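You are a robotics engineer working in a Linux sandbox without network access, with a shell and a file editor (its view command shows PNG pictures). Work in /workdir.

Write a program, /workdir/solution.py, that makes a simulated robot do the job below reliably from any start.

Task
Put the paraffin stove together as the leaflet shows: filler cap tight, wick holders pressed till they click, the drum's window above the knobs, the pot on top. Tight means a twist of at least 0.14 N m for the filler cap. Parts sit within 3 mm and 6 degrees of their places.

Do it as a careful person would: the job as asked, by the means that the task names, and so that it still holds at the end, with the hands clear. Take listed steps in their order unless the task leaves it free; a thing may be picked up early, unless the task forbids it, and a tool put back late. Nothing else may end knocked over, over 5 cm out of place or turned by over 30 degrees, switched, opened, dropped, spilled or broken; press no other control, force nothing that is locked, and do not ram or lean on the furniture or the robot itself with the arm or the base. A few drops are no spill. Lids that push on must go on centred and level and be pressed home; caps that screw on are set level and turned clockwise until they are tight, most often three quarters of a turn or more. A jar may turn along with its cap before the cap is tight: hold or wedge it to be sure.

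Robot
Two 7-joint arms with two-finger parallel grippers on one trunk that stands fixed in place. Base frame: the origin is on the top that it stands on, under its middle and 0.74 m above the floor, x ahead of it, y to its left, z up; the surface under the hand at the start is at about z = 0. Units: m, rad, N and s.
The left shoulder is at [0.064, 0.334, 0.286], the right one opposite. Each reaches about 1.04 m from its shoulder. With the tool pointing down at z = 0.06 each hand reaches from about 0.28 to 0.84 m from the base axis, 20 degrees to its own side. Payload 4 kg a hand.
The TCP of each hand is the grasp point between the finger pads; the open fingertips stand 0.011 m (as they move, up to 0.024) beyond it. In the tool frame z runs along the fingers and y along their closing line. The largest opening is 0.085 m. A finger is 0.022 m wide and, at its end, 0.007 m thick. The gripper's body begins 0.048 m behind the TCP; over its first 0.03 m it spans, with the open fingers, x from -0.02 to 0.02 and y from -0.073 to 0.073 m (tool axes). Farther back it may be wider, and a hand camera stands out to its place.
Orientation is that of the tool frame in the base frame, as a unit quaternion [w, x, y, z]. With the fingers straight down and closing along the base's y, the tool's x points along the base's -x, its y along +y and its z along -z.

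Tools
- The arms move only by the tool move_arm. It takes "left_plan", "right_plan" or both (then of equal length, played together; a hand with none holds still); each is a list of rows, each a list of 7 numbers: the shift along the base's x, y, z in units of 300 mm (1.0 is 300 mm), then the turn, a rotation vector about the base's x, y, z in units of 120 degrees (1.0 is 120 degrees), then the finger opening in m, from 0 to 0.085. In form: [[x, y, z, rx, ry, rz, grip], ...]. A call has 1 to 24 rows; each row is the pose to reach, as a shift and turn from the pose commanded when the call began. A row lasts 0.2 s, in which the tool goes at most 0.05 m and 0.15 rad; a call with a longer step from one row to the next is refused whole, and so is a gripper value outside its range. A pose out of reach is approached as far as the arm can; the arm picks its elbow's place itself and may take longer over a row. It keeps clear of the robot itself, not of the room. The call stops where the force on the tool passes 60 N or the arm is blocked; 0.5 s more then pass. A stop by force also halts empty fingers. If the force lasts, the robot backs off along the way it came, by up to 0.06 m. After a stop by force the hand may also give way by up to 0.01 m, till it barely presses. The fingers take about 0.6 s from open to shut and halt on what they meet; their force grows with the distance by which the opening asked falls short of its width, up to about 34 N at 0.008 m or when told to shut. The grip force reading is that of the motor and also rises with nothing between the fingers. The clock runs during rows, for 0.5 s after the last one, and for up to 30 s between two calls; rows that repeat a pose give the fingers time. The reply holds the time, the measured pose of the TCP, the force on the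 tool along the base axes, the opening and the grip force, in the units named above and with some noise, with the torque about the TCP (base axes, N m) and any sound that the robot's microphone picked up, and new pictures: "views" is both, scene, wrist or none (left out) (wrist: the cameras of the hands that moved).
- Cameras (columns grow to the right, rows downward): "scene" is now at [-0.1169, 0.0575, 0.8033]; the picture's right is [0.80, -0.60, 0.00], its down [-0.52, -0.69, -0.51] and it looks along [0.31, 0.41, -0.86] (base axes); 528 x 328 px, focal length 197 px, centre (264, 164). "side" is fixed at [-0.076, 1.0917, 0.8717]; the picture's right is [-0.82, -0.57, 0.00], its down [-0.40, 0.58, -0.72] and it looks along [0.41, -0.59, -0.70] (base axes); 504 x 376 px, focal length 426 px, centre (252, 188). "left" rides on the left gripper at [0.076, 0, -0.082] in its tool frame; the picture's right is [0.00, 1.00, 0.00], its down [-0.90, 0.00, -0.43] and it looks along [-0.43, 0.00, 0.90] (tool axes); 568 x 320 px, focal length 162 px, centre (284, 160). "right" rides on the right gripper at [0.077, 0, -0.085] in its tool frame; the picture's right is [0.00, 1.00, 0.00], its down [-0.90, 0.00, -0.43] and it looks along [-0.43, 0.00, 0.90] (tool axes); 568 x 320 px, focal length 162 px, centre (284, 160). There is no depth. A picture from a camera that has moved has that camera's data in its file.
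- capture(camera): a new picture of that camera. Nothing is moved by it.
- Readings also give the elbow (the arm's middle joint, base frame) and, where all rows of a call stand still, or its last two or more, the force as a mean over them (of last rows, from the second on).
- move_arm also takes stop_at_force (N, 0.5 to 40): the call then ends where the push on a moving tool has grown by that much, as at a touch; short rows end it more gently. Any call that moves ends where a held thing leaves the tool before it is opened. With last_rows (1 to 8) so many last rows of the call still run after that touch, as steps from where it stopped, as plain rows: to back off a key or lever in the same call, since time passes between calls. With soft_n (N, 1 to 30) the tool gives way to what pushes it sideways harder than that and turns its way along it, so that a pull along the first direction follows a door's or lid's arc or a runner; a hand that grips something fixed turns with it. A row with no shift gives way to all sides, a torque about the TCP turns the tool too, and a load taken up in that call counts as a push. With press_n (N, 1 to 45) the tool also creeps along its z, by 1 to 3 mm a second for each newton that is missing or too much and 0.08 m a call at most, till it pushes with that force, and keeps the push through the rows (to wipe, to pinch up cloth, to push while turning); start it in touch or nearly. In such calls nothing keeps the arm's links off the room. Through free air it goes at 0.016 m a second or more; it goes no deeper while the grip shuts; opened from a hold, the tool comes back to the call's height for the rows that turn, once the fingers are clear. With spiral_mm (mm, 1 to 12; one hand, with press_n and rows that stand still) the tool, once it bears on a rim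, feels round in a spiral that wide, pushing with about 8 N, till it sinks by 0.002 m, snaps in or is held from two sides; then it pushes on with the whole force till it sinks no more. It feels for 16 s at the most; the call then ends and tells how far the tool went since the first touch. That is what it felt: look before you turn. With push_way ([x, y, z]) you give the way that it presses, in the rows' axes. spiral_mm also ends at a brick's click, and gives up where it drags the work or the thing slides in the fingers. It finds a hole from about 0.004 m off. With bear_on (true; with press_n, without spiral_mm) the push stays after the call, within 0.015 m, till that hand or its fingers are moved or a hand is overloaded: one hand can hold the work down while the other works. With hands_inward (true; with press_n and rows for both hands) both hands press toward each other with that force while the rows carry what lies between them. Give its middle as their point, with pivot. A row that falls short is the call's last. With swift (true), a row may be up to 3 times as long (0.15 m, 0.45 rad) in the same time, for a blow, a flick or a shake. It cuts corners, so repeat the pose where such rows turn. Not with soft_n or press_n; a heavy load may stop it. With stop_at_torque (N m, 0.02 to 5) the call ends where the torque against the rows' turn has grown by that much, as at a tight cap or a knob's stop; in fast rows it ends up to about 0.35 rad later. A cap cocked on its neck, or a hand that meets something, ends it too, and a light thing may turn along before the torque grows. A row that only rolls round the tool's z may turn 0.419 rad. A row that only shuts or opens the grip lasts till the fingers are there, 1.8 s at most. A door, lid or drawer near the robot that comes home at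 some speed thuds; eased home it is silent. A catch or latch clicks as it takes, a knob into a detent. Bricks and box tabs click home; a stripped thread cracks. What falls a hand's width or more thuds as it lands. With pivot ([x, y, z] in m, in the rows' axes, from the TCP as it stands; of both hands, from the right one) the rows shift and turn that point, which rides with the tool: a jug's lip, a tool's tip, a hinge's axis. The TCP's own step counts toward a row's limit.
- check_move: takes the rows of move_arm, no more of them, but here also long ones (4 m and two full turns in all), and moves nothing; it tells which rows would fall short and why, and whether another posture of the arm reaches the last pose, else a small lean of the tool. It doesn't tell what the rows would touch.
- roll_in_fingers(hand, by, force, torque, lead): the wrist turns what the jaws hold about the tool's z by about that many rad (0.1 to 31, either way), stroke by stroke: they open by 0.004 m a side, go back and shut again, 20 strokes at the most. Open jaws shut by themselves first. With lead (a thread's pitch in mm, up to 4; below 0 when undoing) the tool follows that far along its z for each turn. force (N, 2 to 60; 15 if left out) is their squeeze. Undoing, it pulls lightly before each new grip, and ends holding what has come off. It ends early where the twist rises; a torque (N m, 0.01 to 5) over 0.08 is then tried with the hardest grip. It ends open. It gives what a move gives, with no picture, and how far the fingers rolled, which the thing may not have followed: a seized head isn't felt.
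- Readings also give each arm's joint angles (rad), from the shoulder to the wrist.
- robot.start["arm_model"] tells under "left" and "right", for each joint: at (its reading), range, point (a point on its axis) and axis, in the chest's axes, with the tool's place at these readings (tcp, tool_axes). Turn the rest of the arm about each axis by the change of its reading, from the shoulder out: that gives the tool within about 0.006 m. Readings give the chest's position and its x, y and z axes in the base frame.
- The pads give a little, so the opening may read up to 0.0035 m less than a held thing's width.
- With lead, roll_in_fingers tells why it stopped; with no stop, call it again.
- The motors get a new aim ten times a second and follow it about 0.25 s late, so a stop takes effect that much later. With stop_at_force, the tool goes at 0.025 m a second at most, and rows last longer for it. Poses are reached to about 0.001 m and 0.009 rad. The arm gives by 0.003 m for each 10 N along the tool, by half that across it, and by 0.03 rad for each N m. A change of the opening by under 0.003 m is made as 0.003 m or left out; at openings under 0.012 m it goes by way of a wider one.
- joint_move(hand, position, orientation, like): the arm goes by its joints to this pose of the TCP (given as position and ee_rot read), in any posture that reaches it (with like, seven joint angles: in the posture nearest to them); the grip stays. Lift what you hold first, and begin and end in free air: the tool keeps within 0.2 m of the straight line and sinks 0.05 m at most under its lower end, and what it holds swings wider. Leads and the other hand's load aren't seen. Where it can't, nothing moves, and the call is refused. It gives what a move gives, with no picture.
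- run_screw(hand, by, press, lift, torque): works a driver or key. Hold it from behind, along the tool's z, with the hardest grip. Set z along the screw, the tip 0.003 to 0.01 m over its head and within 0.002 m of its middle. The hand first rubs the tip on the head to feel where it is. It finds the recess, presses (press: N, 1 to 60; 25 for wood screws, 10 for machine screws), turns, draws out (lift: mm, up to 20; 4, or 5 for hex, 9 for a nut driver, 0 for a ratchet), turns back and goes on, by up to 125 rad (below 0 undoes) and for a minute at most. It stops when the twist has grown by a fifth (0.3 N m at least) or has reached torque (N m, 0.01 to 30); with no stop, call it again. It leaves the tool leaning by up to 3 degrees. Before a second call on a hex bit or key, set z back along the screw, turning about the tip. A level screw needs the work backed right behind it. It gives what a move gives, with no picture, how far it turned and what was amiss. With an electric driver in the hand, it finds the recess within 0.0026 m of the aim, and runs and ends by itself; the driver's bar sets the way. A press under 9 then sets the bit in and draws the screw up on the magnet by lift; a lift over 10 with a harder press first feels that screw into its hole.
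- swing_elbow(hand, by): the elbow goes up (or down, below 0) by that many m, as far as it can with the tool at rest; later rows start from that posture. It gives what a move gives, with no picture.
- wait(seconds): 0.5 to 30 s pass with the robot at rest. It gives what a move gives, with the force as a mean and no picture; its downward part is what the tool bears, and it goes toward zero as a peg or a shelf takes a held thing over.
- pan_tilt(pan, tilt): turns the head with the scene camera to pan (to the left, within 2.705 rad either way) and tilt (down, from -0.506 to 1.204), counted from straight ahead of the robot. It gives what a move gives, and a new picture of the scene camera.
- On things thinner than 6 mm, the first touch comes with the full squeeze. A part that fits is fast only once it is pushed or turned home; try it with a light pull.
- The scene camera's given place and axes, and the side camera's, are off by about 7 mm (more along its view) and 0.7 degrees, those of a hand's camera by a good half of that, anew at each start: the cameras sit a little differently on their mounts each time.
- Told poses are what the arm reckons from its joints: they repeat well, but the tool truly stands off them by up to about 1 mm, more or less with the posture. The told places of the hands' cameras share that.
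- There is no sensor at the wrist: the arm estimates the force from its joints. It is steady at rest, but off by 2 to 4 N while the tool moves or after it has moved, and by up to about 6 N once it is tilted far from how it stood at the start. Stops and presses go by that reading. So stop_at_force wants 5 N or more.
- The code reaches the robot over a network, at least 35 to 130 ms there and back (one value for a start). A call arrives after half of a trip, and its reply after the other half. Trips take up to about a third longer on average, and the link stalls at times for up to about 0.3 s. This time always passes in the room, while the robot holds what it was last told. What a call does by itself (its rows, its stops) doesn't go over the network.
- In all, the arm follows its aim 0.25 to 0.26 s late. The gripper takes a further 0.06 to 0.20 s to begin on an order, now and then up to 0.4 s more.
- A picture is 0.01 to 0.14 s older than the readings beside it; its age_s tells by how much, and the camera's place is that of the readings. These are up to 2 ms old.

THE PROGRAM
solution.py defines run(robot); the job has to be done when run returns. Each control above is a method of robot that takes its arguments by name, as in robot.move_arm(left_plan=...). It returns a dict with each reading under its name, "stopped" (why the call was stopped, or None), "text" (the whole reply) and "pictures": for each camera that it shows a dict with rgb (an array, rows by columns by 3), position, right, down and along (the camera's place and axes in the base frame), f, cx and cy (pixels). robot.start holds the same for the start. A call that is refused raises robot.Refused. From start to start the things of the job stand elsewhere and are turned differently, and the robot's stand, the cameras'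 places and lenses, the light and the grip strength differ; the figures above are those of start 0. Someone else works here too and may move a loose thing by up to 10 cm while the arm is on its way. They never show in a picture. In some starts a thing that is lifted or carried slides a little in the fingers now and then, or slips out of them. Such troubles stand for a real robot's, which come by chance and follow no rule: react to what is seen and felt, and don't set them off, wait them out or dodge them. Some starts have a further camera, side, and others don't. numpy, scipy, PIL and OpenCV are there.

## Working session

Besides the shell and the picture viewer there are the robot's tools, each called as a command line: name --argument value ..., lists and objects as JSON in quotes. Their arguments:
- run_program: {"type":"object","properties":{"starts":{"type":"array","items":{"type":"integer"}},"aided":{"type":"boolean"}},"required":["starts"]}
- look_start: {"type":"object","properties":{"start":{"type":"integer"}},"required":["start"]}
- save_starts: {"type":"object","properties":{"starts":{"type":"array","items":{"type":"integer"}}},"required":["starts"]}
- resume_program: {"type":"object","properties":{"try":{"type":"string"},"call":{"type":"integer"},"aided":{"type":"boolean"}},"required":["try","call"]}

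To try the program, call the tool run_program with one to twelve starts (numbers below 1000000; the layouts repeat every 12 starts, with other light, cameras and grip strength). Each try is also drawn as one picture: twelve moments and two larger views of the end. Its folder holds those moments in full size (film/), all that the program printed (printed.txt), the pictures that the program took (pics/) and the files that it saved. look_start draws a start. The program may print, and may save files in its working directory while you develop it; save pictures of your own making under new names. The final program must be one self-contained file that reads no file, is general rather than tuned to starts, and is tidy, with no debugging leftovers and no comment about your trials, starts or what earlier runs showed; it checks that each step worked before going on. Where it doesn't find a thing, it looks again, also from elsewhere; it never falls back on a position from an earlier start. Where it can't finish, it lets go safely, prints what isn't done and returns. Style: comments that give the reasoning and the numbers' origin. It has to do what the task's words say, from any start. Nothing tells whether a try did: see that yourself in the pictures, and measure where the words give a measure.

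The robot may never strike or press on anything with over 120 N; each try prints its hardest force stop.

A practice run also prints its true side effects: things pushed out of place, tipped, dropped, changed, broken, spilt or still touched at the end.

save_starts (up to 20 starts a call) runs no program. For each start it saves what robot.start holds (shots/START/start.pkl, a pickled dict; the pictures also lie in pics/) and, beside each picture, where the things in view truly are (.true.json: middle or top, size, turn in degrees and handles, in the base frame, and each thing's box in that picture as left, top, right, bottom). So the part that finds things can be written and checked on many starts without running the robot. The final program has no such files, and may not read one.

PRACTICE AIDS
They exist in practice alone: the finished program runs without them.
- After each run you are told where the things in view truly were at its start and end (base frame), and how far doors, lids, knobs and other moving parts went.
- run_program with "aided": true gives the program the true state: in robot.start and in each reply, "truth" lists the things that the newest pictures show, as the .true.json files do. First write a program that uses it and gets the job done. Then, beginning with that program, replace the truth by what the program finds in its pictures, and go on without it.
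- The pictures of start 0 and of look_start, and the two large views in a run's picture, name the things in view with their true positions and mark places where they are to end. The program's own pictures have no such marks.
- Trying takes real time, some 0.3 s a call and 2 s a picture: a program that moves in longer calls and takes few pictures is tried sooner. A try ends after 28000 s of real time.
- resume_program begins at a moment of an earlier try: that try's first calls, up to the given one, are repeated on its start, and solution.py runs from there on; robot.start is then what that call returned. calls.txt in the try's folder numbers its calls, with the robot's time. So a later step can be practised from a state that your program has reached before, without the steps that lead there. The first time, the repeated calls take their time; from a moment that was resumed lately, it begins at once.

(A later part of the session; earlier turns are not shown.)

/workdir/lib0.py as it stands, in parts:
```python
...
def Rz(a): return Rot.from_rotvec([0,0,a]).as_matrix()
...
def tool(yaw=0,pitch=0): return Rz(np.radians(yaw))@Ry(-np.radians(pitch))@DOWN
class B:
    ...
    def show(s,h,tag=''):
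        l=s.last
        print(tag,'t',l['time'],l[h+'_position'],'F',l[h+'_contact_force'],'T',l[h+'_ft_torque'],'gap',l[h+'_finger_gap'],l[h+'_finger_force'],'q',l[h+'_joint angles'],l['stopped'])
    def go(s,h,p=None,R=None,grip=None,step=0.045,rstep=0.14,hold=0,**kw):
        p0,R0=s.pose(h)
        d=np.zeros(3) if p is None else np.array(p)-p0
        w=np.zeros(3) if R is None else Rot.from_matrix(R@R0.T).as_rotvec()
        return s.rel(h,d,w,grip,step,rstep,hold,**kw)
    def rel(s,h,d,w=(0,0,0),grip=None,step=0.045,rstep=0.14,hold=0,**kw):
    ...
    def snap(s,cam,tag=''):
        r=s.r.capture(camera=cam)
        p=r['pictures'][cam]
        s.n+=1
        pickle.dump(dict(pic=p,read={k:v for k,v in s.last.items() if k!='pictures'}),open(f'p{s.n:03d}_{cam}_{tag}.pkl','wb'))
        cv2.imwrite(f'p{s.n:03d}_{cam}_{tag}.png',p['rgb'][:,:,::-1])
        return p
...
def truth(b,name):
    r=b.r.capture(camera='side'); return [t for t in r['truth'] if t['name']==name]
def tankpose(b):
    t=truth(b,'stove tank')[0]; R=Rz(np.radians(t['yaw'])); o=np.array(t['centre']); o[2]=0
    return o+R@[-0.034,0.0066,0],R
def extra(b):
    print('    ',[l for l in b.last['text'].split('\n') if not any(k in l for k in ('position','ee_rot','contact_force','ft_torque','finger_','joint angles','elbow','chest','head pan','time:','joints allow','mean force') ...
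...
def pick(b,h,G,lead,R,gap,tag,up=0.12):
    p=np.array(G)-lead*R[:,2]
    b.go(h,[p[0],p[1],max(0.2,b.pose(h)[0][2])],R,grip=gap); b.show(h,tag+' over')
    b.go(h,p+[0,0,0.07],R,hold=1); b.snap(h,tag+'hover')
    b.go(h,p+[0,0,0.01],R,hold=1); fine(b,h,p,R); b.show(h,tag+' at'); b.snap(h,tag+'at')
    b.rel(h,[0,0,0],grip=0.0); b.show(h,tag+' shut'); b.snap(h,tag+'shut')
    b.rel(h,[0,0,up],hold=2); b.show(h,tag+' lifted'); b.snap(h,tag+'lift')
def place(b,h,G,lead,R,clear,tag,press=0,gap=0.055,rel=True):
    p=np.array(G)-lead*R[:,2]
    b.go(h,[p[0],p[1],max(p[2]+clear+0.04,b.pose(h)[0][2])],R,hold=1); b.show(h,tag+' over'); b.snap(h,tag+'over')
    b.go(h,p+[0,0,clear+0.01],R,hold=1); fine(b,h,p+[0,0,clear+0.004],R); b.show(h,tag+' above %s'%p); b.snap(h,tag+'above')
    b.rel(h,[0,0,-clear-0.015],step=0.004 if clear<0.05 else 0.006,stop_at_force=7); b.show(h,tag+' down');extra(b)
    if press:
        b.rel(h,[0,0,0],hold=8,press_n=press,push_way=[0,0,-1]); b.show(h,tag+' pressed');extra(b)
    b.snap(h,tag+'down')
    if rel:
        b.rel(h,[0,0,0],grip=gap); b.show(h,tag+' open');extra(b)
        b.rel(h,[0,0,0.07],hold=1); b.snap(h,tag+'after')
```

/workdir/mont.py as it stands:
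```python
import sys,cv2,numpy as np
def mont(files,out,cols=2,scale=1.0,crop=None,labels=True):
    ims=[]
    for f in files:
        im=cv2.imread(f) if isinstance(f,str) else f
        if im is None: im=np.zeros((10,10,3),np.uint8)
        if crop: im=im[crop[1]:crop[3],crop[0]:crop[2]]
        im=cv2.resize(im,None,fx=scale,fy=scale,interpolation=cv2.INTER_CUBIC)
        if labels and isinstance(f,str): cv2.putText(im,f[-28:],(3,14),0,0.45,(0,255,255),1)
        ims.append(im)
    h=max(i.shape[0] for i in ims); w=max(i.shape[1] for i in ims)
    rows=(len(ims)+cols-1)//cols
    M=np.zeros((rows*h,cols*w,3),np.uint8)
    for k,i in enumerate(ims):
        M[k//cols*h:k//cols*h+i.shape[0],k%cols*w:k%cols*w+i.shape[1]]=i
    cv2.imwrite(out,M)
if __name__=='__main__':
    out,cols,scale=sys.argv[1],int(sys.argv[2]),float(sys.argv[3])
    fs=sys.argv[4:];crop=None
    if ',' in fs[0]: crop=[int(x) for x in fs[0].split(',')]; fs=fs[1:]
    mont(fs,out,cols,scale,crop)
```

run_program --starts '[0]' --aided true

```text
start 0: the program ran to its end; ended at 133 s after 108 calls; force stops 0; side effects: none; picture: runs/006_start0/film.png
truly, at the start (base frame, m): stove tank middle [0.342, 0.464, 0.039], turned -102.0 degrees; flame cap middle [0.311, 0.225, 0.034], turned -93.0 degrees; flame cap middle [0.307, 0.156, 0.034], turned -93.0 degrees; flame cap middle [0.303, 0.086, 0.034], turned -93.0 degrees; stove drum middle [0.426, 0.844, 0.061], turned -38.0 degrees; pot grate middle [0.291, 0.737, 0.017], turned -88.0 degrees; stone dizi pot middle [0.405, 0.108, 0.06], turned -93.0 degrees; wick holder middle [0.236, 0.229, 0.024], turned -93.0 degrees; wick holder middle [0.232, 0.16, 0.024], turned -93.0 degrees; wick holder middle [0.229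, 0.09, 0.024], turned -93.0 degrees; filler cap middle [0.26, 0.031, 0.017], turned -93.0 degrees; right stove tray middle [0.361, 0.129, 0.007], turned -93.0 degrees; yellow t-shirt middle [0.201, -0.159, 0.033], its own corners (two of the hem, then the upper outer ends) [[0.137, -0.154, 0.001], [0.175, -0.164, 0.001], [0.226, -0.252, 0.001], [0.151, -0.08, 0.001]], the middle of its top edge [0.298, -0.175, 0.002], 22% lying open; stove leaflet middle [0.662, 0.355, 0.133], turned -89.0 degrees
truly, at the end (base frame, m): stove tank middle [0.405, 0.416, 0.039], turned -99.0 degrees; flame cap middle [0.311, 0.225, 0.034], turned -93.0 degrees; flame cap middle [0.307, 0.156, 0.034], turned -93.0 degrees; flame cap middle [0.308, 0.087, 0.034], turned -97.0 degrees; stove drum middle [0.426, 0.844, 0.061], turned -38.0 degrees; pot grate middle [0.291, 0.737, 0.017], turned -88.0 degrees; stone dizi pot middle [0.405, 0.108, 0.06], turned -93.0 degrees; wick holder middle [0.394, 0.418, 0.068], turned 174.0 degrees; wick holder middle [0.404, 0.482, 0.071], turned -110.0 degrees; wick holder middle [0.454, 0.441, 0.068], turned -47.0 degrees; filler cap middle [0.336, 0.343, 0.061], turned -166.0 degrees; right stove tray middle [0.361, 0.129, 0.007], turned -93.0 degrees; stove leaflet middle [0.662, 0.355, 0.133], turned -89.0 degrees; yellow t-shirt middle [0.201, -0.159, 0.033], its own corners (two of the hem, then the upper outer ends) [[0.137, -0.154, 0.001], [0.175, -0.164, 0.001], [0.226, -0.252, 0.001], [0.151, -0.08, 0.001]], the middle of its top edge [0.298, -0.175, 0.002], 22% lying open
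size': [0.041, 0.039, 0.036], 'yaw': -110.0, 'tilt': 2, 'foot_top_z': [0.052, 0.089]}, {'name': 'wick holder', 'centre': [0.454, 0.441, 0.068], 'size': [0.041, 0.039, 0.036], 'yaw': -47.0, 'tilt': 0, 'foot_top_z': [0.05, 0.086]}]
fill over t 91.1 [0.2591, 0.031, 0.199] F [1.5, -0.3, 1.2] T [0.24, 0.1, 0.07] gap 0.0548 0.1 q [1.14, 0.251, 0.19, 1.951, -0.051, 0.946, -3.019] None
fill at t 95.6 [0.2602, 0.0297, 0.0354] F [1.0, -1.0, 10.7] T [0.63, -0.26, 0.06] gap 0.0552 2.1 q [1.196, 0.606, 0.284, 2.145, -0.367, 0.436, -2.717] None
fill shut t 96.8 [0.2622, 0.0275, 0.0385] F [2.7, -3.6, 17.6] T [0.61, -0.21, -0.15] gap 0.0324 34.5 q [1.194, 0.6, 0.288, 2.138, -0.363, 0.445, -2.714] None
fill lifted t 98.4 [0.2593, 0.0315, 0.1514] F [1.0, -0.6, 0.2] T [0.16, 0.06, 0.14] gap 0.0324 33.9 q [1.3, 0.346, 0.426, 2.035, -0.213, 0.806, -2.841] None
fill over t 100.9 [0.3975, 0.3244, 0.1522] F [0.8, -1.3, 0.1] T [0.26, -0.04, 0.0] gap 0.0324 34.3 q [0.48, 0.312, 0.586, 2.108, -0.244, 0.782, -1.836] None
fill above [0.39712677 0.32410021 0.0879    ] t 103.8 [0.3969, 0.324, 0.1044] F [3.0, -0.8, 3.8] T [0.25, 0.28, 0.07] gap 0.0324 34.4 q [0.414, 0.421, 0.524, 2.169, -0.353, 0.634, -1.738] None
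fill down t 104.8 [0.3966, 0.3239, 0.1043] F [2.4, -0.9, 1.7] T [0.25, 0.28, 0.02] gap 0.0324 34.0 q [0.414, 0.421, 0.524, 2.168, -0.353, 0.637, -1.738] stopped in row 2 (left hand): the force on the tool changed by as much as was asked; the commanded pose now lies on the row's line, as far along as the tool got
     ["stopped in row 2 (left hand): the force on the tool changed by as much as was asked; the commanded pose now lies on the row's line, as far along as the tool got"]
roll t 129.3 [0.3969, 0.3237, 0.1017] F [0.3, 0.0, 3.5] T [0.12, -0.07, 0.09] gap 0.0 25.9 q [-0.072, 0.407, -0.106, 2.152, 0.066, 0.59, 0.098] the grip shut on nothing
     ['fingers rolled: 5.411', 'strokes: 2', 'stopped: the grip shut on nothing']
[{'name': 'filler cap', 'centre': [0.336, 0.343, 0.061], 'size': [0.033, 0.033, 0.021], 'yaw': -166.0, 'tilt': 180, 'foot_top_z': [0.05, 0.071]}]
roll t 131.4 [0.3969, 0.3237, 0.1017] F [0.3, -0.2, 3.6] T [0.13, -0.05, 0.1] gap 0.0 26.0 q [-0.072, 0.407, -0.106, 2.152, 0.066, 0.59, 0.098] the jaws are shut, and hold nothing
     ['fingers rolled: 0.0', 'strokes: 0', 'stopped: the jaws are shut, and hold nothing']
[{'name': 'filler cap', 'centre': [0.336, 0.343, 0.061], 'size': [0.033, 0.033, 0.021], 'yaw': -166.0, 'tilt': 180, 'foot_top_z': [0.05, 0.071]}]
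```

```bash
cd /workdir; sed -n 7,62p runs/006_start0/printed.txt | sed 's/q \[[^]]*\]//; s/the commanded pose now lies.*//' | cut -c1-420; python3 mont.py v/a.png 6 1.3 170,60,400,280 runs/006_start0/p0*.png
```

```text
wick over t 19.2 [0.2295, 0.0902, 0.2002] F [2.0, -0.1, 1.6] T [0.1, 0.25, -0.05] gap 0.0552 0.0  None
wick at t 22.7 [0.2291, 0.0903, 0.0394] F [2.1, -1.7, 0.9] T [0.37, 0.12, -0.03] gap 0.0552 0.0  None
wick shut t 23.9 [0.229, 0.0902, 0.0394] F [2.1, -1.5, 0.9] T [0.36, 0.13, -0.03] gap 0.0308 34.3  None
wick lifted t 25.6 [0.2292, 0.0903, 0.1597] F [1.3, -0.2, 0.6] T [0.18, 0.06, 0.02] gap 0.0308 33.7  None
[0.41683751 0.44854894 0.        ]
wick over t 29.7 [0.4536, 0.443, 0.1693] F [1.2, -2.1, -0.4] T [0.36, 0.03, -0.11] gap 0.0308 34.1  None
wick above [0.45338198 0.44276086 0.085     ] t 33.6 [0.4536, 0.4436, 0.1147] F [2.1, -1.6, 0.7] T [0.2, 0.16, 0.01] gap 0.0308 34.2  None
wick down t 35.3 [0.4539, 0.4417, 0.1017] F [1.9, -2.0, 1.8] T [0.27, -0.1, -0.05] gap 0.0308 34.3  stopped in row 6 (left hand): the force on the tool changed by as much as was asked; 
     ["stopped in row 6 (left hand): the force on the tool changed by as much as was asked; 
wick pressed t 37.7 [0.4542, 0.4411, 0.0831] F [-3.0, -6.1, 26.1] T [0.31, 0.28, 0.08] gap 0.0308 34.0  None
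     ['heard: snap']
wick open t 39.1 [0.4541, 0.4411, 0.083] F [1.6, -1.0, 2.5] T [0.35, 0.15, 0.05] gap 0.0448 0.0  None
     []
[{'name': 'wick holder', 'centre': [0.236, 0.229, 0.024], 'size': [0.041, 0.039, 0.036], 'yaw': -93.0, 'tilt': 0, 'foot_top_z': [0.006, 0.042]}, {'name': 'wick holder', 'centre': [0.232, 0.16, 0.024], 'size': [0.041, 0.039, 0.036], 'yaw': -93.0, 'tilt': 0, 'foot_top_z': [0.006, 0.042]}, {'name': 'wick holder', 'centre': [0.454, 0.441, 0.068], 'size': [0.041, 0.039, 0.036], 'yaw': -47.0, 'tilt': 0, 'foot_top_z': [0.05
wick over t 44.1 [0.2327, 0.1581, 0.2003] F [3.0, -1.4, 1.2] T [0.2, 0.32, -0.05] gap 0.0556 0.2  None
wick at t 47.5 [0.2331, 0.1586, 0.039] F [0.9, -1.9, 1.1] T [0.36, 0.04, 0.06] gap 0.0556 0.1  None
wick shut t 48.7 [0.2335, 0.1582, 0.0391] F [0.1, -2.3, 1.2] T [0.37, -0.02, -0.03] gap 0.0312 33.8  None
wick lifted t 50.4 [0.2339, 0.1582, 0.1589] F [3.5, -1.7, -0.2] T [0.29, 0.44, -0.03] gap 0.0312 34.3  None
[0.41683751 0.44854894 0.        ]
wick over t 53.9 [0.4042, 0.4811, 0.17] F [1.1, -2.2, 1.1] T [0.36, -0.09, 0.01] gap 0.0312 33.5  None
wick above [0.40413637 0.48126475 0.08483289] t 56.1 [0.4037, 0.4816, 0.1145] F [3.0, -2.1, 1.5] T [0.42, 0.35, 0.13] gap 0.0312 33.5  None
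wick down t 58.0 [0.4045, 0.481, 0.0998] F [1.7, -0.7, 2.6] T [0.04, 0.11, -0.02] gap 0.0308 33.7  stopped in row 6 (left hand): the force on the tool changed by as much as was asked; 
     ["stopped in row 6 (left hand): the force on the tool changed by as much as was asked; 
wick pressed t 60.3 [0.4048, 0.4801, 0.085] F [-0.8, -5.2, 12.0] T [0.29, 0.1, 0.04] gap 0.0304 33.6  None
     []
wick open t 62.0 [0.4048, 0.4801, 0.0849] F [0.5, -1.0, 1.7] T [0.23, -0.03, 0.04] gap 0.0448 0.0  None
     []
[{'name': 'wick holder', 'centre': [0.236, 0.229, 0.024], 'size': [0.041, 0.039, 0.036], 'yaw': -93.0, 'tilt': 0, 'foot_top_z': [0.006, 0.042]}, {'name': 'wick holder', 'centre': [0.404, 0.482, 0.071], 'size': [0.041, 0.039, 0.036], 'yaw': -110.0, 'tilt': 2, 'foot_top_z': [0.052, 0.09]}, {'name': 'wick holder', 'centre': [0.454, 0.441, 0.068], 'size': [0.041, 0.039, 0.036], 'yaw': -47.0, 'tilt': 0, 'foot_top_z': [0.0
wick over t 66.1 [0.2379, 0.2274, 0.1997] F [2.3, -0.9, 2.8] T [0.13, 0.11, 0.06] gap 0.0556 0.0  None
wick at t 69.6 [0.2388, 0.2264, 0.0383] F [0.4, -1.4, 2.9] T [0.24, -0.03, 0.0] gap 0.0556 0.1  None
wick shut t 71.3 [0.2386, 0.2264, 0.0381] F [0.6, -1.3, 2.9] T [0.21, -0.01, 0.01] gap 0.032 34.1  None
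wick lifted t 72.9 [0.2389, 0.2268, 0.158] F [1.1, -0.3, 1.3] T [0.16, 0.11, 0.01] gap 0.032 33.3  None
[0.41683751 0.44854894 0.        ]
wick over t 76.8 [0.3912, 0.4173, 0.1705] F [1.9, -0.5, 1.4] T [0.18, 0.2, 0.05] gap 0.032 33.7  None
wick above [0.39123442 0.41730853 0.08446162] t 79.0 [0.3911, 0.4178, 0.1148] F [2.9, -0.4, 3.0] T [0.04, 0.45, 0.13] gap 0.032 33.9  None
wick down t 80.8 [0.3918, 0.416, 0.1004] F [3.7, -3.0, 3.2] T [-0.07, 0.48, 0.18] gap 0.032 33.8  stopped in row 6 (left hand): the force on the tool changed by as much as was asked; 
     ["stopped in row 6 (left hand): the force on the tool changed by as much as was asked; 
wick pressed t 83.1 [0.3921, 0.4157, 0.082] F [-0.8, -4.8, 23.9] T [0.02, 0.4, 0.12] gap 0.032 33.8  None
     ['heard: snap']
wick open t 85.1 [0.3921, 0.4157, 0.082] F [2.7, 0.6, 3.1] T [-0.04, 0.41, 0.19] gap 0.0448 0.3  None
     []
[{'name': 'wick holder', 'centre': [0.394, 0.418, 0.068], 'size': [0.041, 0.039, 0.036], 'yaw': 174.0, 'tilt': 0, 'foot_top_z': [0.05, 0.086]}, {'name': 'wick holder', 'centre': [0.404, 0.482, 0.071], 'size': [0.041, 0.039, 0.036], 'yaw': -110.0, 'tilt': 2, 'foot_top_z': [0.052, 0.089]}, {'name': 'wick holder', 'centre': [0.454, 0.441, 0.068], 'size': [0.041, 0.039, 0.036], 'yaw': -47.0, 'tilt': 0, 'foot_top_z': [0.0
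fill over t 91.1 [0.2591, 0.031, 0.199] F [1.5, -0.3, 1.2] T [0.24, 0.1, 0.07] gap 0.0548 0.1  None
fill at t 95.6 [0.2602, 0.0297, 0.0354] F [1.0, -1.0, 10.7] T [0.63, -0.26, 0.06] gap 0.0552 2.1  None
fill shut t 96.8 [0.2622, 0.0275, 0.0385] F [2.7, -3.6, 17.6] T [0.61, -0.21, -0.15] gap 0.0324 34.5  None
fill lifted t 98.4 [0.2593, 0.0315, 0.1514] F [1.0, -0.6, 0.2] T [0.16, 0.06, 0.14] gap 0.0324 33.9  None
fill over t 100.9 [0.3975, 0.3244, 0.1522] F [0.8, -1.3, 0.1] T [0.26, -0.04, 0.0] gap 0.0324 34.3  None
fill above [0.39712677 0.32410021 0.0879    ] t 103.8 [0.3969, 0.324, 0.1044] F [3.0, -0.8, 3.8] T [0.25, 0.28, 0.07] gap 0.0324 34.4  None
fill down t 104.8 [0.3966, 0.3239, 0.1043] F [2.4, -0.9, 1.7] T [0.25, 0.28, 0.02] gap 0.0324 34.0  stopped in row 2 (left hand): the force on the tool changed by as much as was asked; 
     ["stopped in row 2 (left hand): the force on the tool changed by as much as was asked; 
roll t 129.3 [0.3969, 0.3237, 0.1017] F [0.3, 0.0, 3.5] T [0.12, -0.07, 0.09] gap 0.0 25.9  the grip shut on nothing
     ['fingers rolled: 5.411', 'strokes: 2', 'stopped: the grip shut on nothing']
[{'name': 'filler cap', 'centre': [0.336, 0.343, 0.061], 'size': [0.033, 0.033, 0.021], 'yaw': -166.0, 'tilt': 180, 'foot_top_z': [0.05, 0.071]}]
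roll t 131.4 [0.3969, 0.3237, 0.1017] F [0.3, -0.2, 3.6] T [0.13, -0.05, 0.1] gap 0.0 26.0  the jaws are shut, and hold nothing
     ['fingers rolled: 0.0', 'strokes: 0', 'stopped: the jaws are shut, and hold nothing']
[{'name': 'filler cap', 'centre': [0.336, 0.343, 0.061], 'size': [0.033, 0.033, 0.021], 'yaw': -166.0, 'tilt': 180, 'foot_top_z': [0.05, 0.071]}]
```

View /workdir/v/a.png

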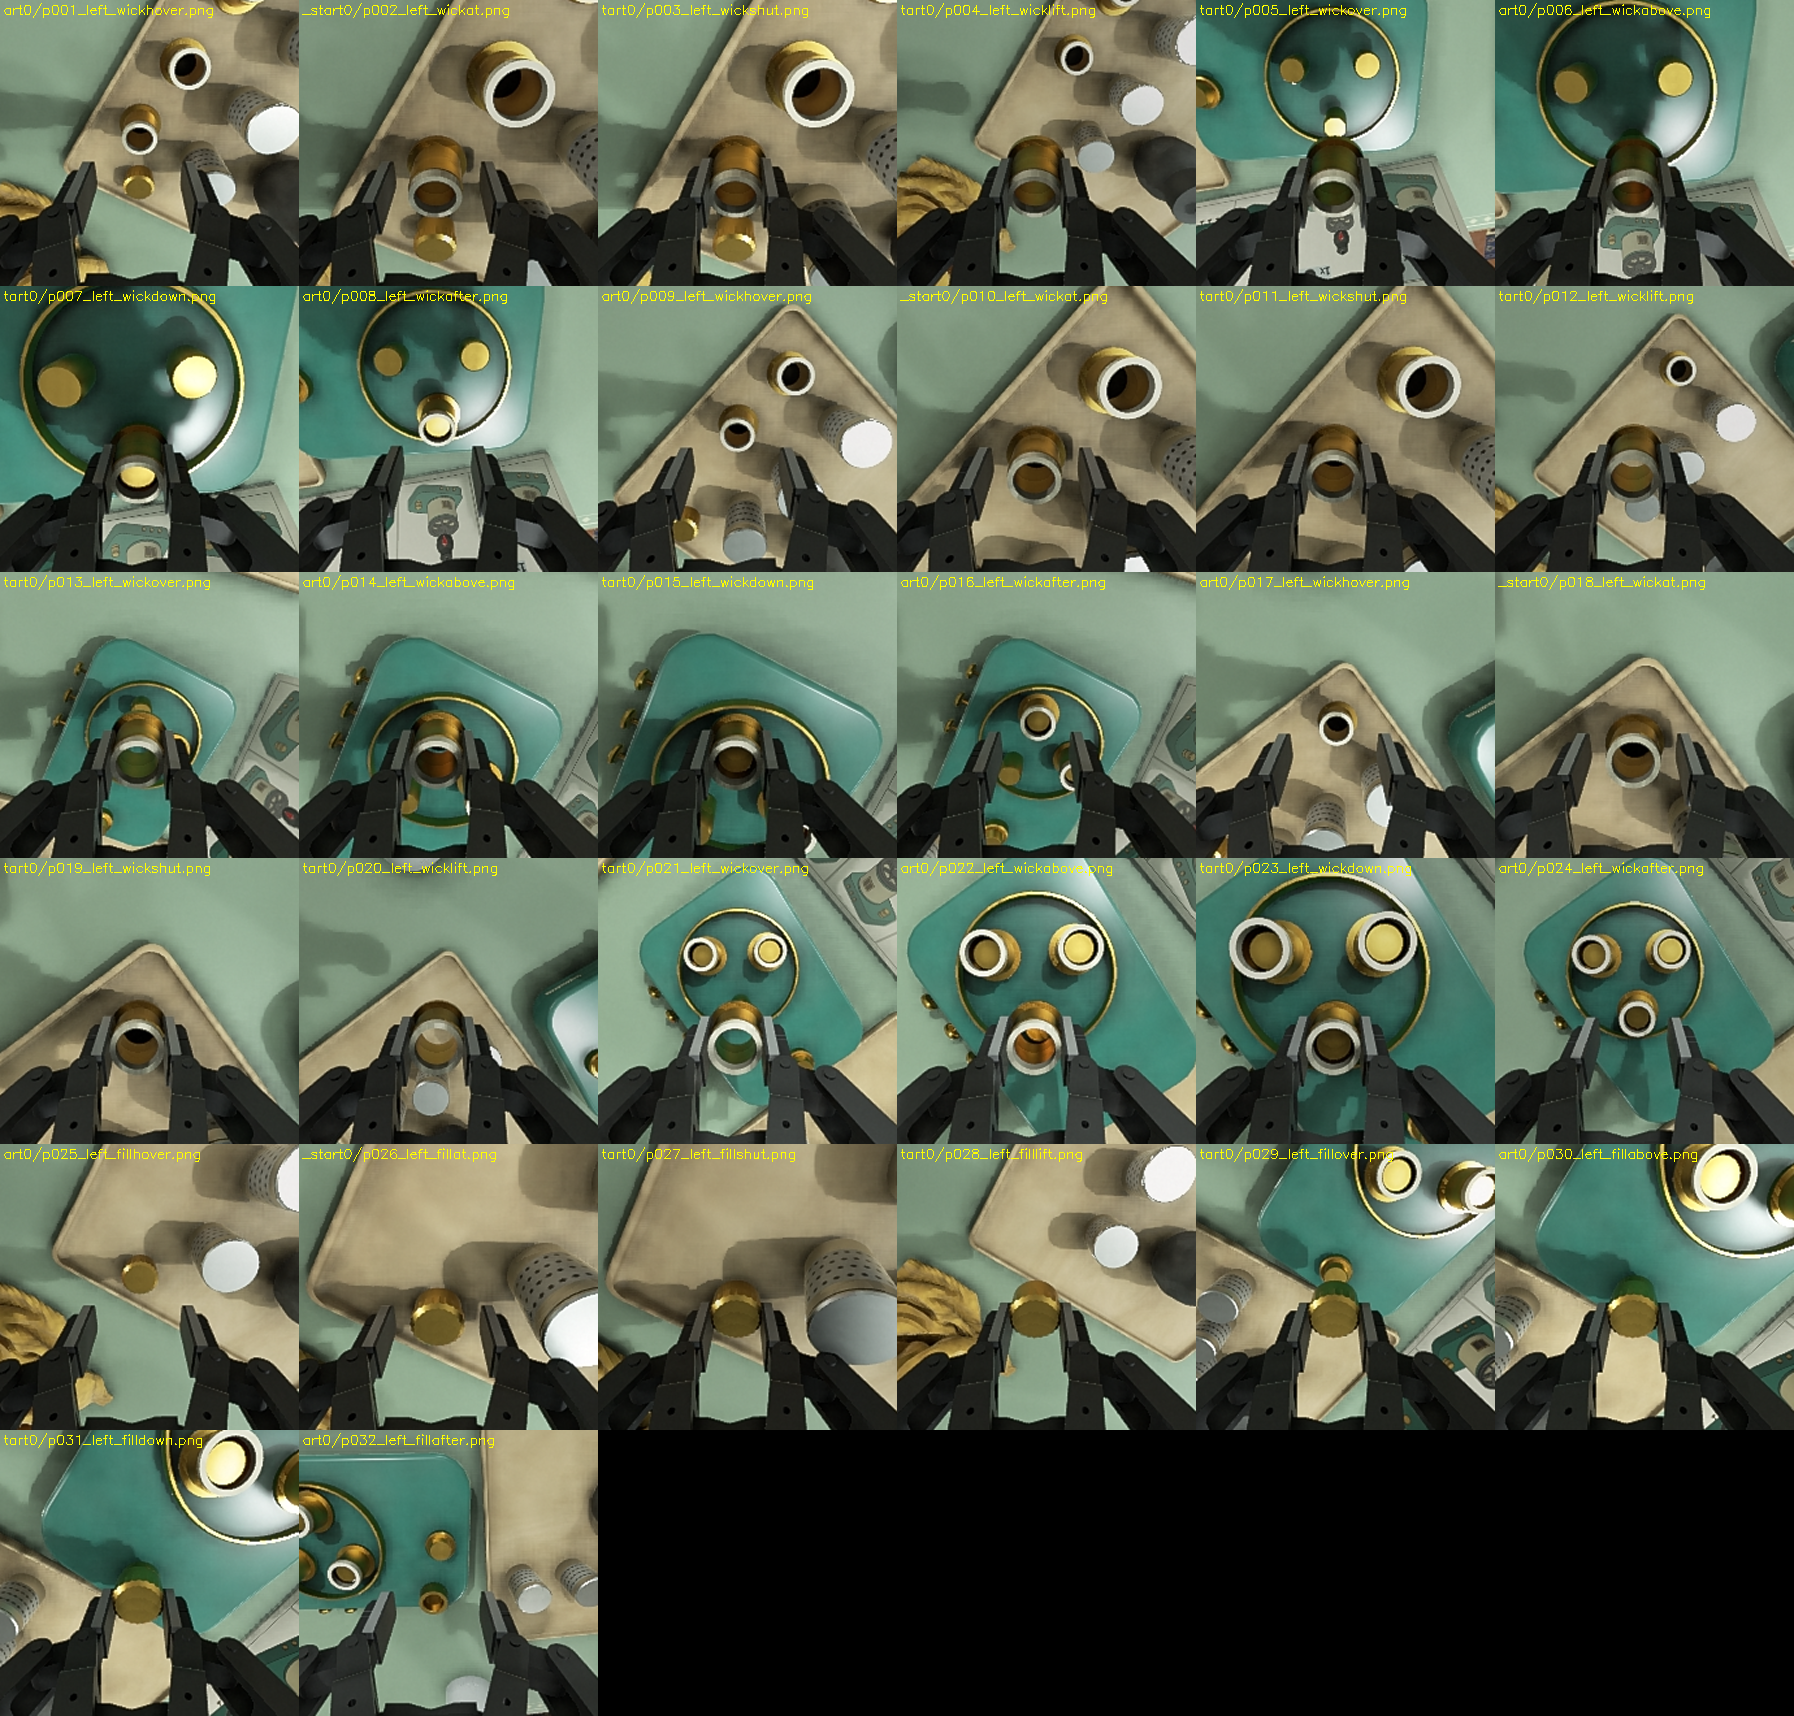

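```bash
cd /workdir; grep -n "" runs/006_start0/calls.txt | sed -n 76,88p
python3 - <<'E'
s=open('lib0.py').read()
s=s.replace("b.rel(h,[0,0,-clear-0.015],step=0.004 if clear<0.05 else 0.006,stop_at_force=7);","b.rel(h,[0,0,-clear-0.012],step=0.004 if clear<0.05 else 0.006,stop_at_force=12);")
s=s.replace("hold=8,press_n","hold=14,press_n")
s+='''
def tr(b,name):
    for t in truth(b,name): print('   TRUE',t['name'],t['centre'],t['yaw'],t['tilt'],t['foot_top_z'])
'''
open('lib0.py','w').write(s)
E
cat lib0.py > solution.py; cat >> solution.py <<'E'
def run(robot):
    b=B(robot);h='left'; b.last=robot.wait(seconds=0.5)
    b.go(h,[0.403,0.481,0.16],tool(-73),grip=0.02); b.go(h,[0.403,0.481,0.118],tool(-73),hold=1)
    b.rel(h,[0,0,0],hold=20,press_n=30); b.show(h,'repress'); extra(b); tr(b,'wick holder')
    b.rel(h,[0,0,0.08]); b.snap(h,'three')
    b.go(h,[0.36,0.3,0.2],tool(-100))
    pick(b,h,[0.26,0.031,0.006+0.012],0.0155,tool(-130),0.05,'fill')
    o,R=tankpose(b)
    place(b,h,o+R@[0.126,0,0.0604+0.012],0.0155,tool(-60),0.012,'fill',rel=False); tr(b,'filler cap')
    for i in range(2):
        b.last=robot.roll_in_fingers(hand=h,by=12,force=20,torque=0.2,lead=2);b.show(h,'roll');extra(b)
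        tr(b,'filler cap');tr(b,'stove tank')
    b.rel(h,[0,0,0.07],grip=0.055,hold=1); b.snap(h,'fillafter')
    b.go(h,[0.36,0.35,0.2],tool(-60))
    for (xy,pitch,py,a,yaw) in (((0.303,0.086),0,-90,90,-13),((0.307,0.156),0,-90,210,-73),((0.311,0.225),0,-90,330,-133)):
        b.go(h,[0.36,0.3,0.2],tool(-80,pitch))
        pick(b,h,[*xy,0.006+0.04],0.006,tool(py,pitch),0.06,'flame',up=0.14)
        o,R=tankpose(b);print(o)
        b.go(h,[0.36,0.3,0.2],tool((py+yaw)/2,pitch))
        place(b,h,o+R@[0.037*np.cos(np.radians(a)),0.037*np.sin(np.radians(a)),0.054+0.04],0.006,tool(yaw,pitch),0.034,'flame',gap=0.055)
        tr(b,'flame cap')
E
```

```text
76:76 83.1 s move_arm
77:77 83.1 s capture
78:78 85.1 s move_arm
79:79 86.3 s move_arm
80:80 86.3 s capture
81:81 86.4 s capture
82:82 88.9 s move_arm
83:83 91.1 s move_arm
84:84 92.5 s move_arm
85:85 92.5 s capture
86:86 93.7 s move_arm
87:87 94.6 s move_arm
88:88 95.6 s move_arm
```

resume_program --try "006_start0" --call 79 --aided true

```text
start 0: the program ran to its end; ended at 261 s after 111 calls; force stops 0; side effects: none; picture: runs/007_start0/film.png
truly, at the start (base frame, m): stove tank middle [0.342, 0.464, 0.039], turned -102.0 degrees; flame cap middle [0.311, 0.225, 0.034], turned -93.0 degrees; flame cap middle [0.307, 0.156, 0.034], turned -93.0 degrees; flame cap middle [0.303, 0.086, 0.034], turned -93.0 degrees; stove drum middle [0.426, 0.844, 0.061], turned -38.0 degrees; pot grate middle [0.291, 0.737, 0.017], turned -88.0 degrees; stone dizi pot middle [0.405, 0.108, 0.06], turned -93.0 degrees; wick holder middle [0.236, 0.229, 0.024], turned -93.0 degrees; wick holder middle [0.232, 0.16, 0.024], turned -93.0 degrees; wick holder middle [0.229, 0.09, 0.024], turned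 -93.0 degrees; filler cap middle [0.26, 0.031, 0.017], turned -93.0 degrees; right stove tray middle [0.361, 0.129, 0.007], turned -93.0 degrees; yellow t-shirt middle [0.201, -0.159, 0.033], its own corners (two of the hem, then the upper outer ends) [[0.137, -0.154, 0.001], [0.175, -0.164, 0.001], [0.226, -0.252, 0.001], [0.151, -0.08, 0.001]], the middle of its top edge [0.298, -0.175, 0.002], 22% lying open; stove leaflet middle [0.662, 0.355, 0.133], turned -89.0 degrees
truly, at the end (base frame, m): stove tank middle [0.405, 0.416, 0.039], turned -99.0 degrees; flame cap middle [0.394, 0.419, 0.083], turned -136.0 degrees; flame cap middle [0.403, 0.483, 0.083], turned -76.0 degrees; flame cap middle [0.454, 0.442, 0.083], turned -16.0 degrees; stove drum middle [0.426, 0.844, 0.061], turned -38.0 degrees; pot grate middle [0.291, 0.737, 0.017], turned -88.0 degrees; stone dizi pot middle [0.405, 0.108, 0.06], turned -93.0 degrees; wick holder middle [0.404, 0.482, 0.068], turned -110.0 degrees; filler cap middle [0.398, 0.323, 0.073], turned 159.0 degrees; stove leaflet middle [0.662, 0.355, 0.133], turned -89.0 degrees; yellow t-shirt middle [0.201, -0.159, 0.033], its own corners (two of the hem, then the upper outer ends) [[0.137, -0.154, 0.001], [0.175, -0.164, 0.001], [0.226, -0.252, 0.001], [0.151, -0.08, 0.001]], the middle of its top edge [0.298, -0.175, 0.002], 22% lying open; right stove tray middle [0.361, 0.129, 0.007], turned -93.0 degrees; left stove tray middle [0.38, 0.79, 0.007], turned -88.0 degrees
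n the tool changed by as much as was asked; the commanded pose now lies on the row's line, as far along as the tool got
     ["stopped in row 12 (left hand): the force on the tool changed by as much as was asked; the commanded pose now lies on the row's line, as far along as the tool got"]
flame open t 239.4 [0.4035, 0.4831, 0.1006] F [0.9, -1.1, 2.9] T [0.36, 0.09, 0.09] gap 0.0548 0.0 q [-0.33, 0.463, 0.117, 2.042, -0.077, 0.642, -1.372] None
     []
   TRUE flame cap [0.311, 0.225, 0.034] -93.0 0 [0.006, 0.061]
   TRUE flame cap [0.403, 0.483, 0.083] -76.0 0 [0.055, 0.11]
   TRUE flame cap [0.454, 0.442, 0.083] -16.0 0 [0.055, 0.11]
flame over t 243.3 [0.3104, 0.2247, 0.1999] F [2.2, -0.9, 0.8] T [0.39, 0.4, -0.07] gap 0.06 0.0 q [0.264, 0.07, -0.143, 2.178, 0.019, 0.899, -1.983] None
flame at t 247.6 [0.3116, 0.2252, 0.0527] F [2.9, -0.7, 2.2] T [0.24, 0.38, 0.0] gap 0.06 0.1 q [0.323, 0.457, -0.075, 2.402, 0.093, 0.286, -2.054] None
flame shut t 249.1 [0.3114, 0.2252, 0.0527] F [3.1, -0.3, 1.6] T [0.14, 0.45, 0.0] gap 0.0404 33.1 q [0.323, 0.457, -0.075, 2.4, 0.091, 0.29, -2.053] None
flame lifted t 250.9 [0.3113, 0.2255, 0.1922] F [2.9, 0.4, 0.2] T [0.09, 0.27, -0.1] gap 0.0404 33.9 q [0.22, 0.086, -0.175, 2.19, 0.01, 0.869, -1.974] None
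[0.41683751 0.44854894 0.        ]
flame over t 253.6 [0.3935, 0.4192, 0.2007] F [0.9, -2.9, 0.0] T [0.34, -0.05, -0.01] gap 0.0404 33.3 q [-0.848, 0.297, -0.726, 1.972, 0.241, 0.953, -0.812] None
flame above [0.39355266 0.41979454 0.1       ] t 255.8 [0.3935, 0.4198, 0.1383] F [-1.0, -0.9, 2.6] T [0.15, -0.22, 0.08] gap 0.0404 33.7 q [-0.759, 0.412, -0.639, 2.072, 0.351, 0.761, -0.916] None
flame down t 258.9 [0.394, 0.4192, 0.1018] F [2.0, -2.5, 2.0] T [0.26, 0.13, 0.11] gap 0.0404 34.1 q [-0.691, 0.483, -0.565, 2.119, 0.421, 0.646, -0.981] stopped in row 12 (left hand): the force on the tool changed by as much as was asked; the commanded pose now lies on the row's line, as far along as the tool got
     ["stopped in row 12 (left hand): the force on the tool changed by as much as was asked; the commanded pose now lies on the row's line, as far along as the tool got"]
flame open t 260.1 [0.3931, 0.4202, 0.1019] F [2.6, -2.2, 1.9] T [0.41, 0.31, 0.11] gap 0.0548 0.0 q [-0.695, 0.482, -0.564, 2.121, 0.421, 0.646, -0.979] None
     []
   TRUE flame cap [0.394, 0.419, 0.083] -136.0 0 [0.055, 0.11]
   TRUE flame cap [0.403, 0.483, 0.083] -76.0 0 [0.055, 0.11]
   TRUE flame cap [0.454, 0.442, 0.083] -16.0 0 [0.055, 0.11]
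```

```bash
cd /workdir; sed -n 1,34p runs/007_start0/printed.txt | sed 's/q \[[^]]*\]//; s/the commanded pose now lies.*//' | cut -c1-320; ls runs/007_start0/p0*.png | wc -l; python3 mont.py v/a.png 6 1.3 170,60,400,280 $(ls runs/007_start0/p0*.png | sed -n '1p;6,17p;23,25p;32,33p'); tail -3 runs/007_start0/calls.txt
```

```text
repress t 95.2 [0.4047, 0.4812, 0.11] F [-2.1, -4.0, 29.1] T [0.13, 0.39, 0.02] gap 0.0184 1.7  None
     ['heard: snap']
   TRUE wick holder [0.394, 0.418, 0.068] 174.0 0 [0.05, 0.086]
   TRUE wick holder [0.404, 0.482, 0.068] -110.0 0 [0.05, 0.086]
   TRUE wick holder [0.454, 0.441, 0.068] -47.0 0 [0.05, 0.086]
fill over t 100.5 [0.2598, 0.0312, 0.2001] F [1.6, -1.3, 1.6] T [0.35, 0.18, 0.03] gap 0.0504 0.0  None
fill at t 104.0 [0.2602, 0.0311, 0.0335] F [1.1, -0.1, 1.4] T [0.11, 0.02, 0.03] gap 0.0504 0.0  None
fill shut t 105.0 [0.2602, 0.0311, 0.0335] F [1.2, -0.1, 1.5] T [0.12, 0.02, 0.02] gap 0.0324 34.3  None
fill lifted t 106.6 [0.2603, 0.0309, 0.154] F [0.8, -0.5, 0.1] T [0.26, -0.05, -0.06] gap 0.0324 34.3  None
fill over t 109.3 [0.3965, 0.3237, 0.1528] F [4.1, -2.9, 0.7] T [0.53, 0.48, 0.03] gap 0.0324 34.0  None
fill above [0.39712677 0.32410021 0.0879    ] t 111.2 [0.3969, 0.3236, 0.104] F [1.4, 0.0, 0.8] T [0.14, 0.04, 0.01] gap 0.0324 33.9  None
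fill down t 112.8 [0.3979, 0.3229, 0.0944] F [0.4, 0.2, 3.5] T [0.14, -0.08, 0.02] gap 0.0324 34.3  stopped in row 5 (left hand): the force on the tool changed by as much as was asked; 
     ["stopped in row 5 (left hand): the force on the tool changed by as much as was asked; 
   TRUE filler cap [0.398, 0.323, 0.078] -24.0 0 [0.067, 0.088]
roll t 161.8 [0.3982, 0.3224, 0.0916] F [2.8, -0.6, 1.4] T [0.24, 0.33, 0.01] gap 0.048 0.1  None
     ['fingers rolled: 12.008', 'strokes: 5']
   TRUE filler cap [0.398, 0.323, 0.074] 8.0 0 [0.063, 0.084]
   TRUE stove tank [0.405, 0.416, 0.039] -99.0 0 [0.0, 0.078]
roll t 188.8 [0.3978, 0.3229, 0.0909] F [0.1, -1.2, 0.2] T [0.27, -0.11, 0.06] gap 0.048 0.1  the twist at the wrist rose to the torque asked for
     ['fingers rolled: 3.508', 'strokes: 4', 'stopped: the twist at the wrist rose to the torque asked for']
   TRUE filler cap [0.398, 0.323, 0.073] 159.0 0 [0.062, 0.083]
   TRUE stove tank [0.405, 0.416, 0.039] -99.0 0 [0.0, 0.078]
flame over t 198.7 [0.304, 0.0872, 0.2008] F [1.7, -1.1, 1.3] T [0.33, 0.28, -0.08] gap 0.06 0.1  None
flame at t 203.7 [0.3033, 0.0862, 0.052] F [2.0, 0.2, 2.0] T [0.12, 0.21, -0.06] gap 0.06 0.0  None
flame shut t 205.4 [0.3032, 0.0863, 0.052] F [1.6, -0.2, 1.9] T [0.16, 0.14, -0.02] gap 0.0404 34.2  None
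flame lifted t 207.2 [0.3031, 0.0858, 0.1922] F [0.6, 0.3, 0.9] T [-0.06, 0.03, -0.13] gap 0.0404 33.5  None
[0.41683751 0.44854894 0.        ]
flame over t 210.8 [0.4543, 0.4423, 0.1998] F [1.3, -2.7, 0.1] T [0.41, 0.08, 0.03] gap 0.0404 34.1  None
flame above [0.45338198 0.44276086 0.1       ] t 213.9 [0.4529, 0.4426, 0.1382] F [2.2, -0.2, -0.6] T [0.11, 0.22, -0.02] gap 0.0404 34.1  None
flame down t 216.9 [0.4535, 0.4423, 0.1008] F [-0.2, 0.0, 2.9] T [0.1, -0.06, 0.07] gap 0.0404 34.1  stopped in row 12 (left hand): the force on the tool changed by as much as was asked; 
     ["stopped in row 12 (left hand): the force on the tool changed by as much as was asked; 
flame open t 218.1 [0.4535, 0.4423, 0.1007] F [0.0, 0.1, 2.1] T [0.12, -0.06, 0.08] gap 0.0548 0.0  None
     []
   TRUE flame cap [0.311, 0.225, 0.034] -93.0 0 [0.006, 0.061]
33
188 261.3 s move_arm
189 261.3 s capture
190 261.4 s capture
```

View /workdir/v/a.png

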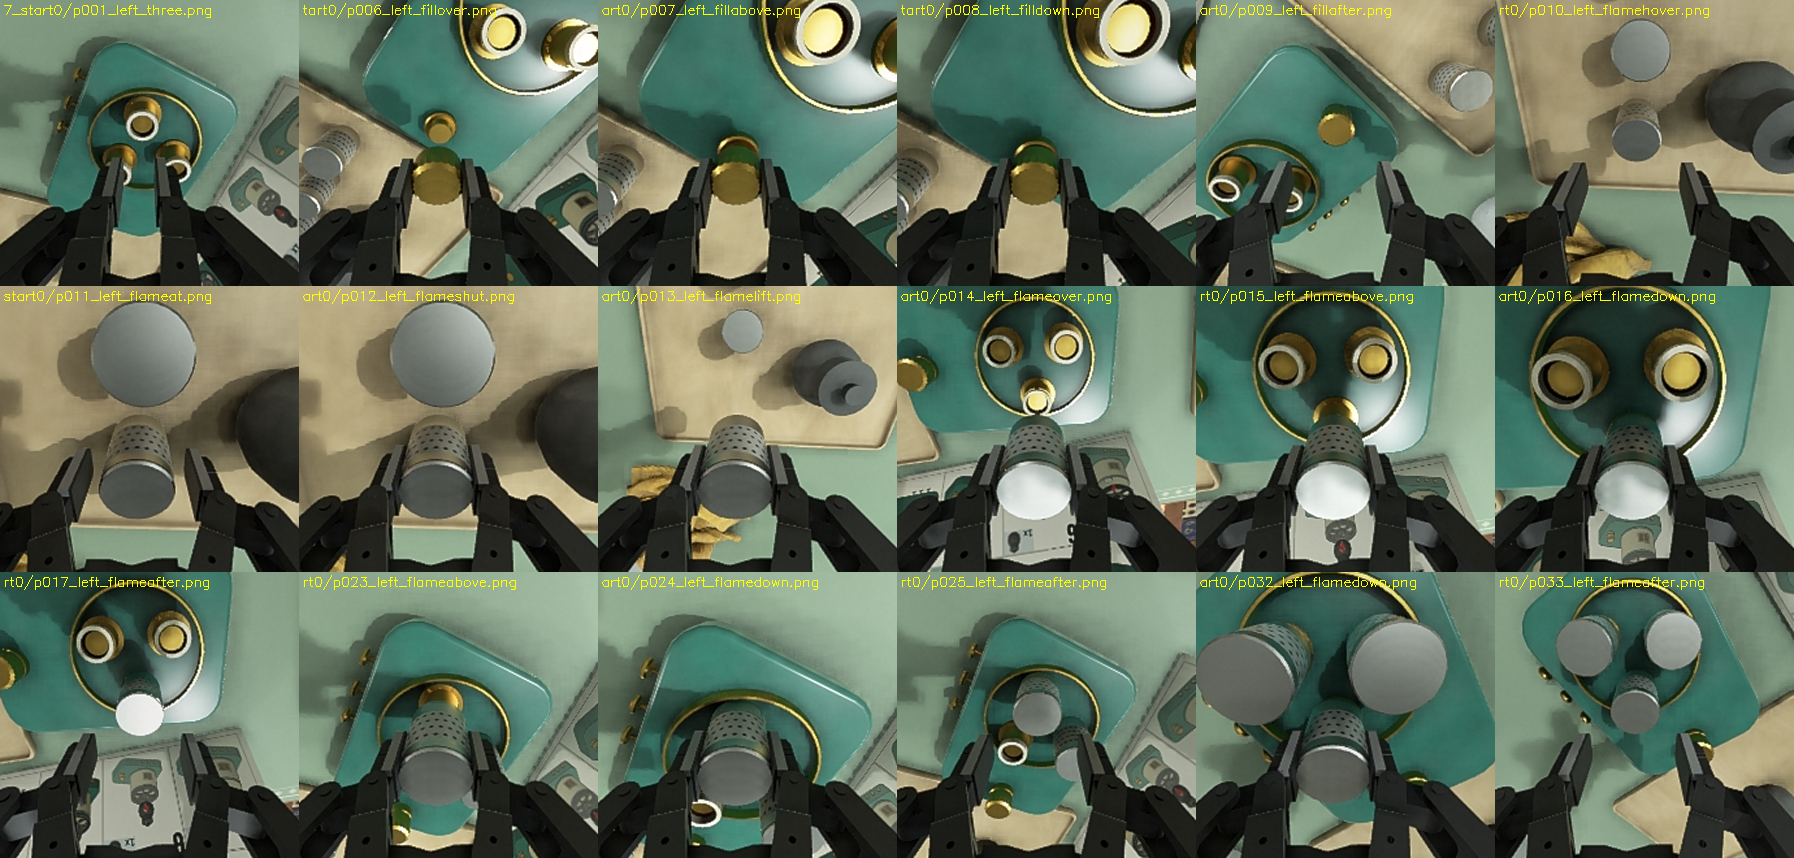

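```bash
cd /workdir; cat lib0.py > solution.py; cat >> solution.py <<'E'
def run(robot):
    b=B(robot);h='left'; b.last=robot.wait(seconds=0.5)
    b.go(h,[0.36,0.5,0.25],tool(-60),grip=0.085)
    b.go(h,[0.36,0.72,0.25],tool(45),hold=1); b.snap(h,'drumlook')
    b.go(h,[0.36,0.76,0.16],tool(45,20),hold=1); b.snap(h,'drumlook')
    b.go(h,[0.36,0.72,0.25],tool(0),hold=1); b.snap(h,'drumlook')
    pick(b,h,[0.426,0.844-0.068,0.116-0.015],0.01,tool(0),0.03,'drum',up=0.14); tr(b,'stove drum')
    o,R=tankpose(b);print(o)
    b.go(h,[0.40,0.65,0.29],tool(-30))
    place(b,h,o+Rz(np.radians(-61))@[0,-0.068,0.05+0.095],0.01,tool(-61),0.065,'drum',gap=0.02);tr(b,'stove drum')
    b.go(h,[0.36,0.55,0.25],tool(-30),hold=1); b.snap(h,'drumon')
    pick(b,h,[0.291,0.737,0.020],0.0125,tool(-28),0.07,'grate',up=0.2); tr(b,'pot grate')
    place(b,h,o+[0,0,0.152+0.014],0.0125,tool(-39),0.012,'grate',gap=0.065);tr(b,'pot grate');tr(b,'stove drum')
    b.go(h,[0.36,0.3,0.26],tool(-60),grip=0.085)
    b.go(h,[0.35,0.19,0.14],tool(-60,45),hold=1); b.snap(h,'potlook')
    b.go(h,[0.36,0.22,0.26],tool(-60))
    pick(b,h,[0.405,0.108,0.09],0.01,tool(-60),0.085,'pot',up=0.2); tr(b,'stone dizi pot')
    place(b,h,o+[0,0,0.174+0.084],0.01,tool(-60),0.005,'pot',gap=0.085);tr(b,'stone dizi pot');tr(b,'pot grate')
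E
```

```text
(no output)
```

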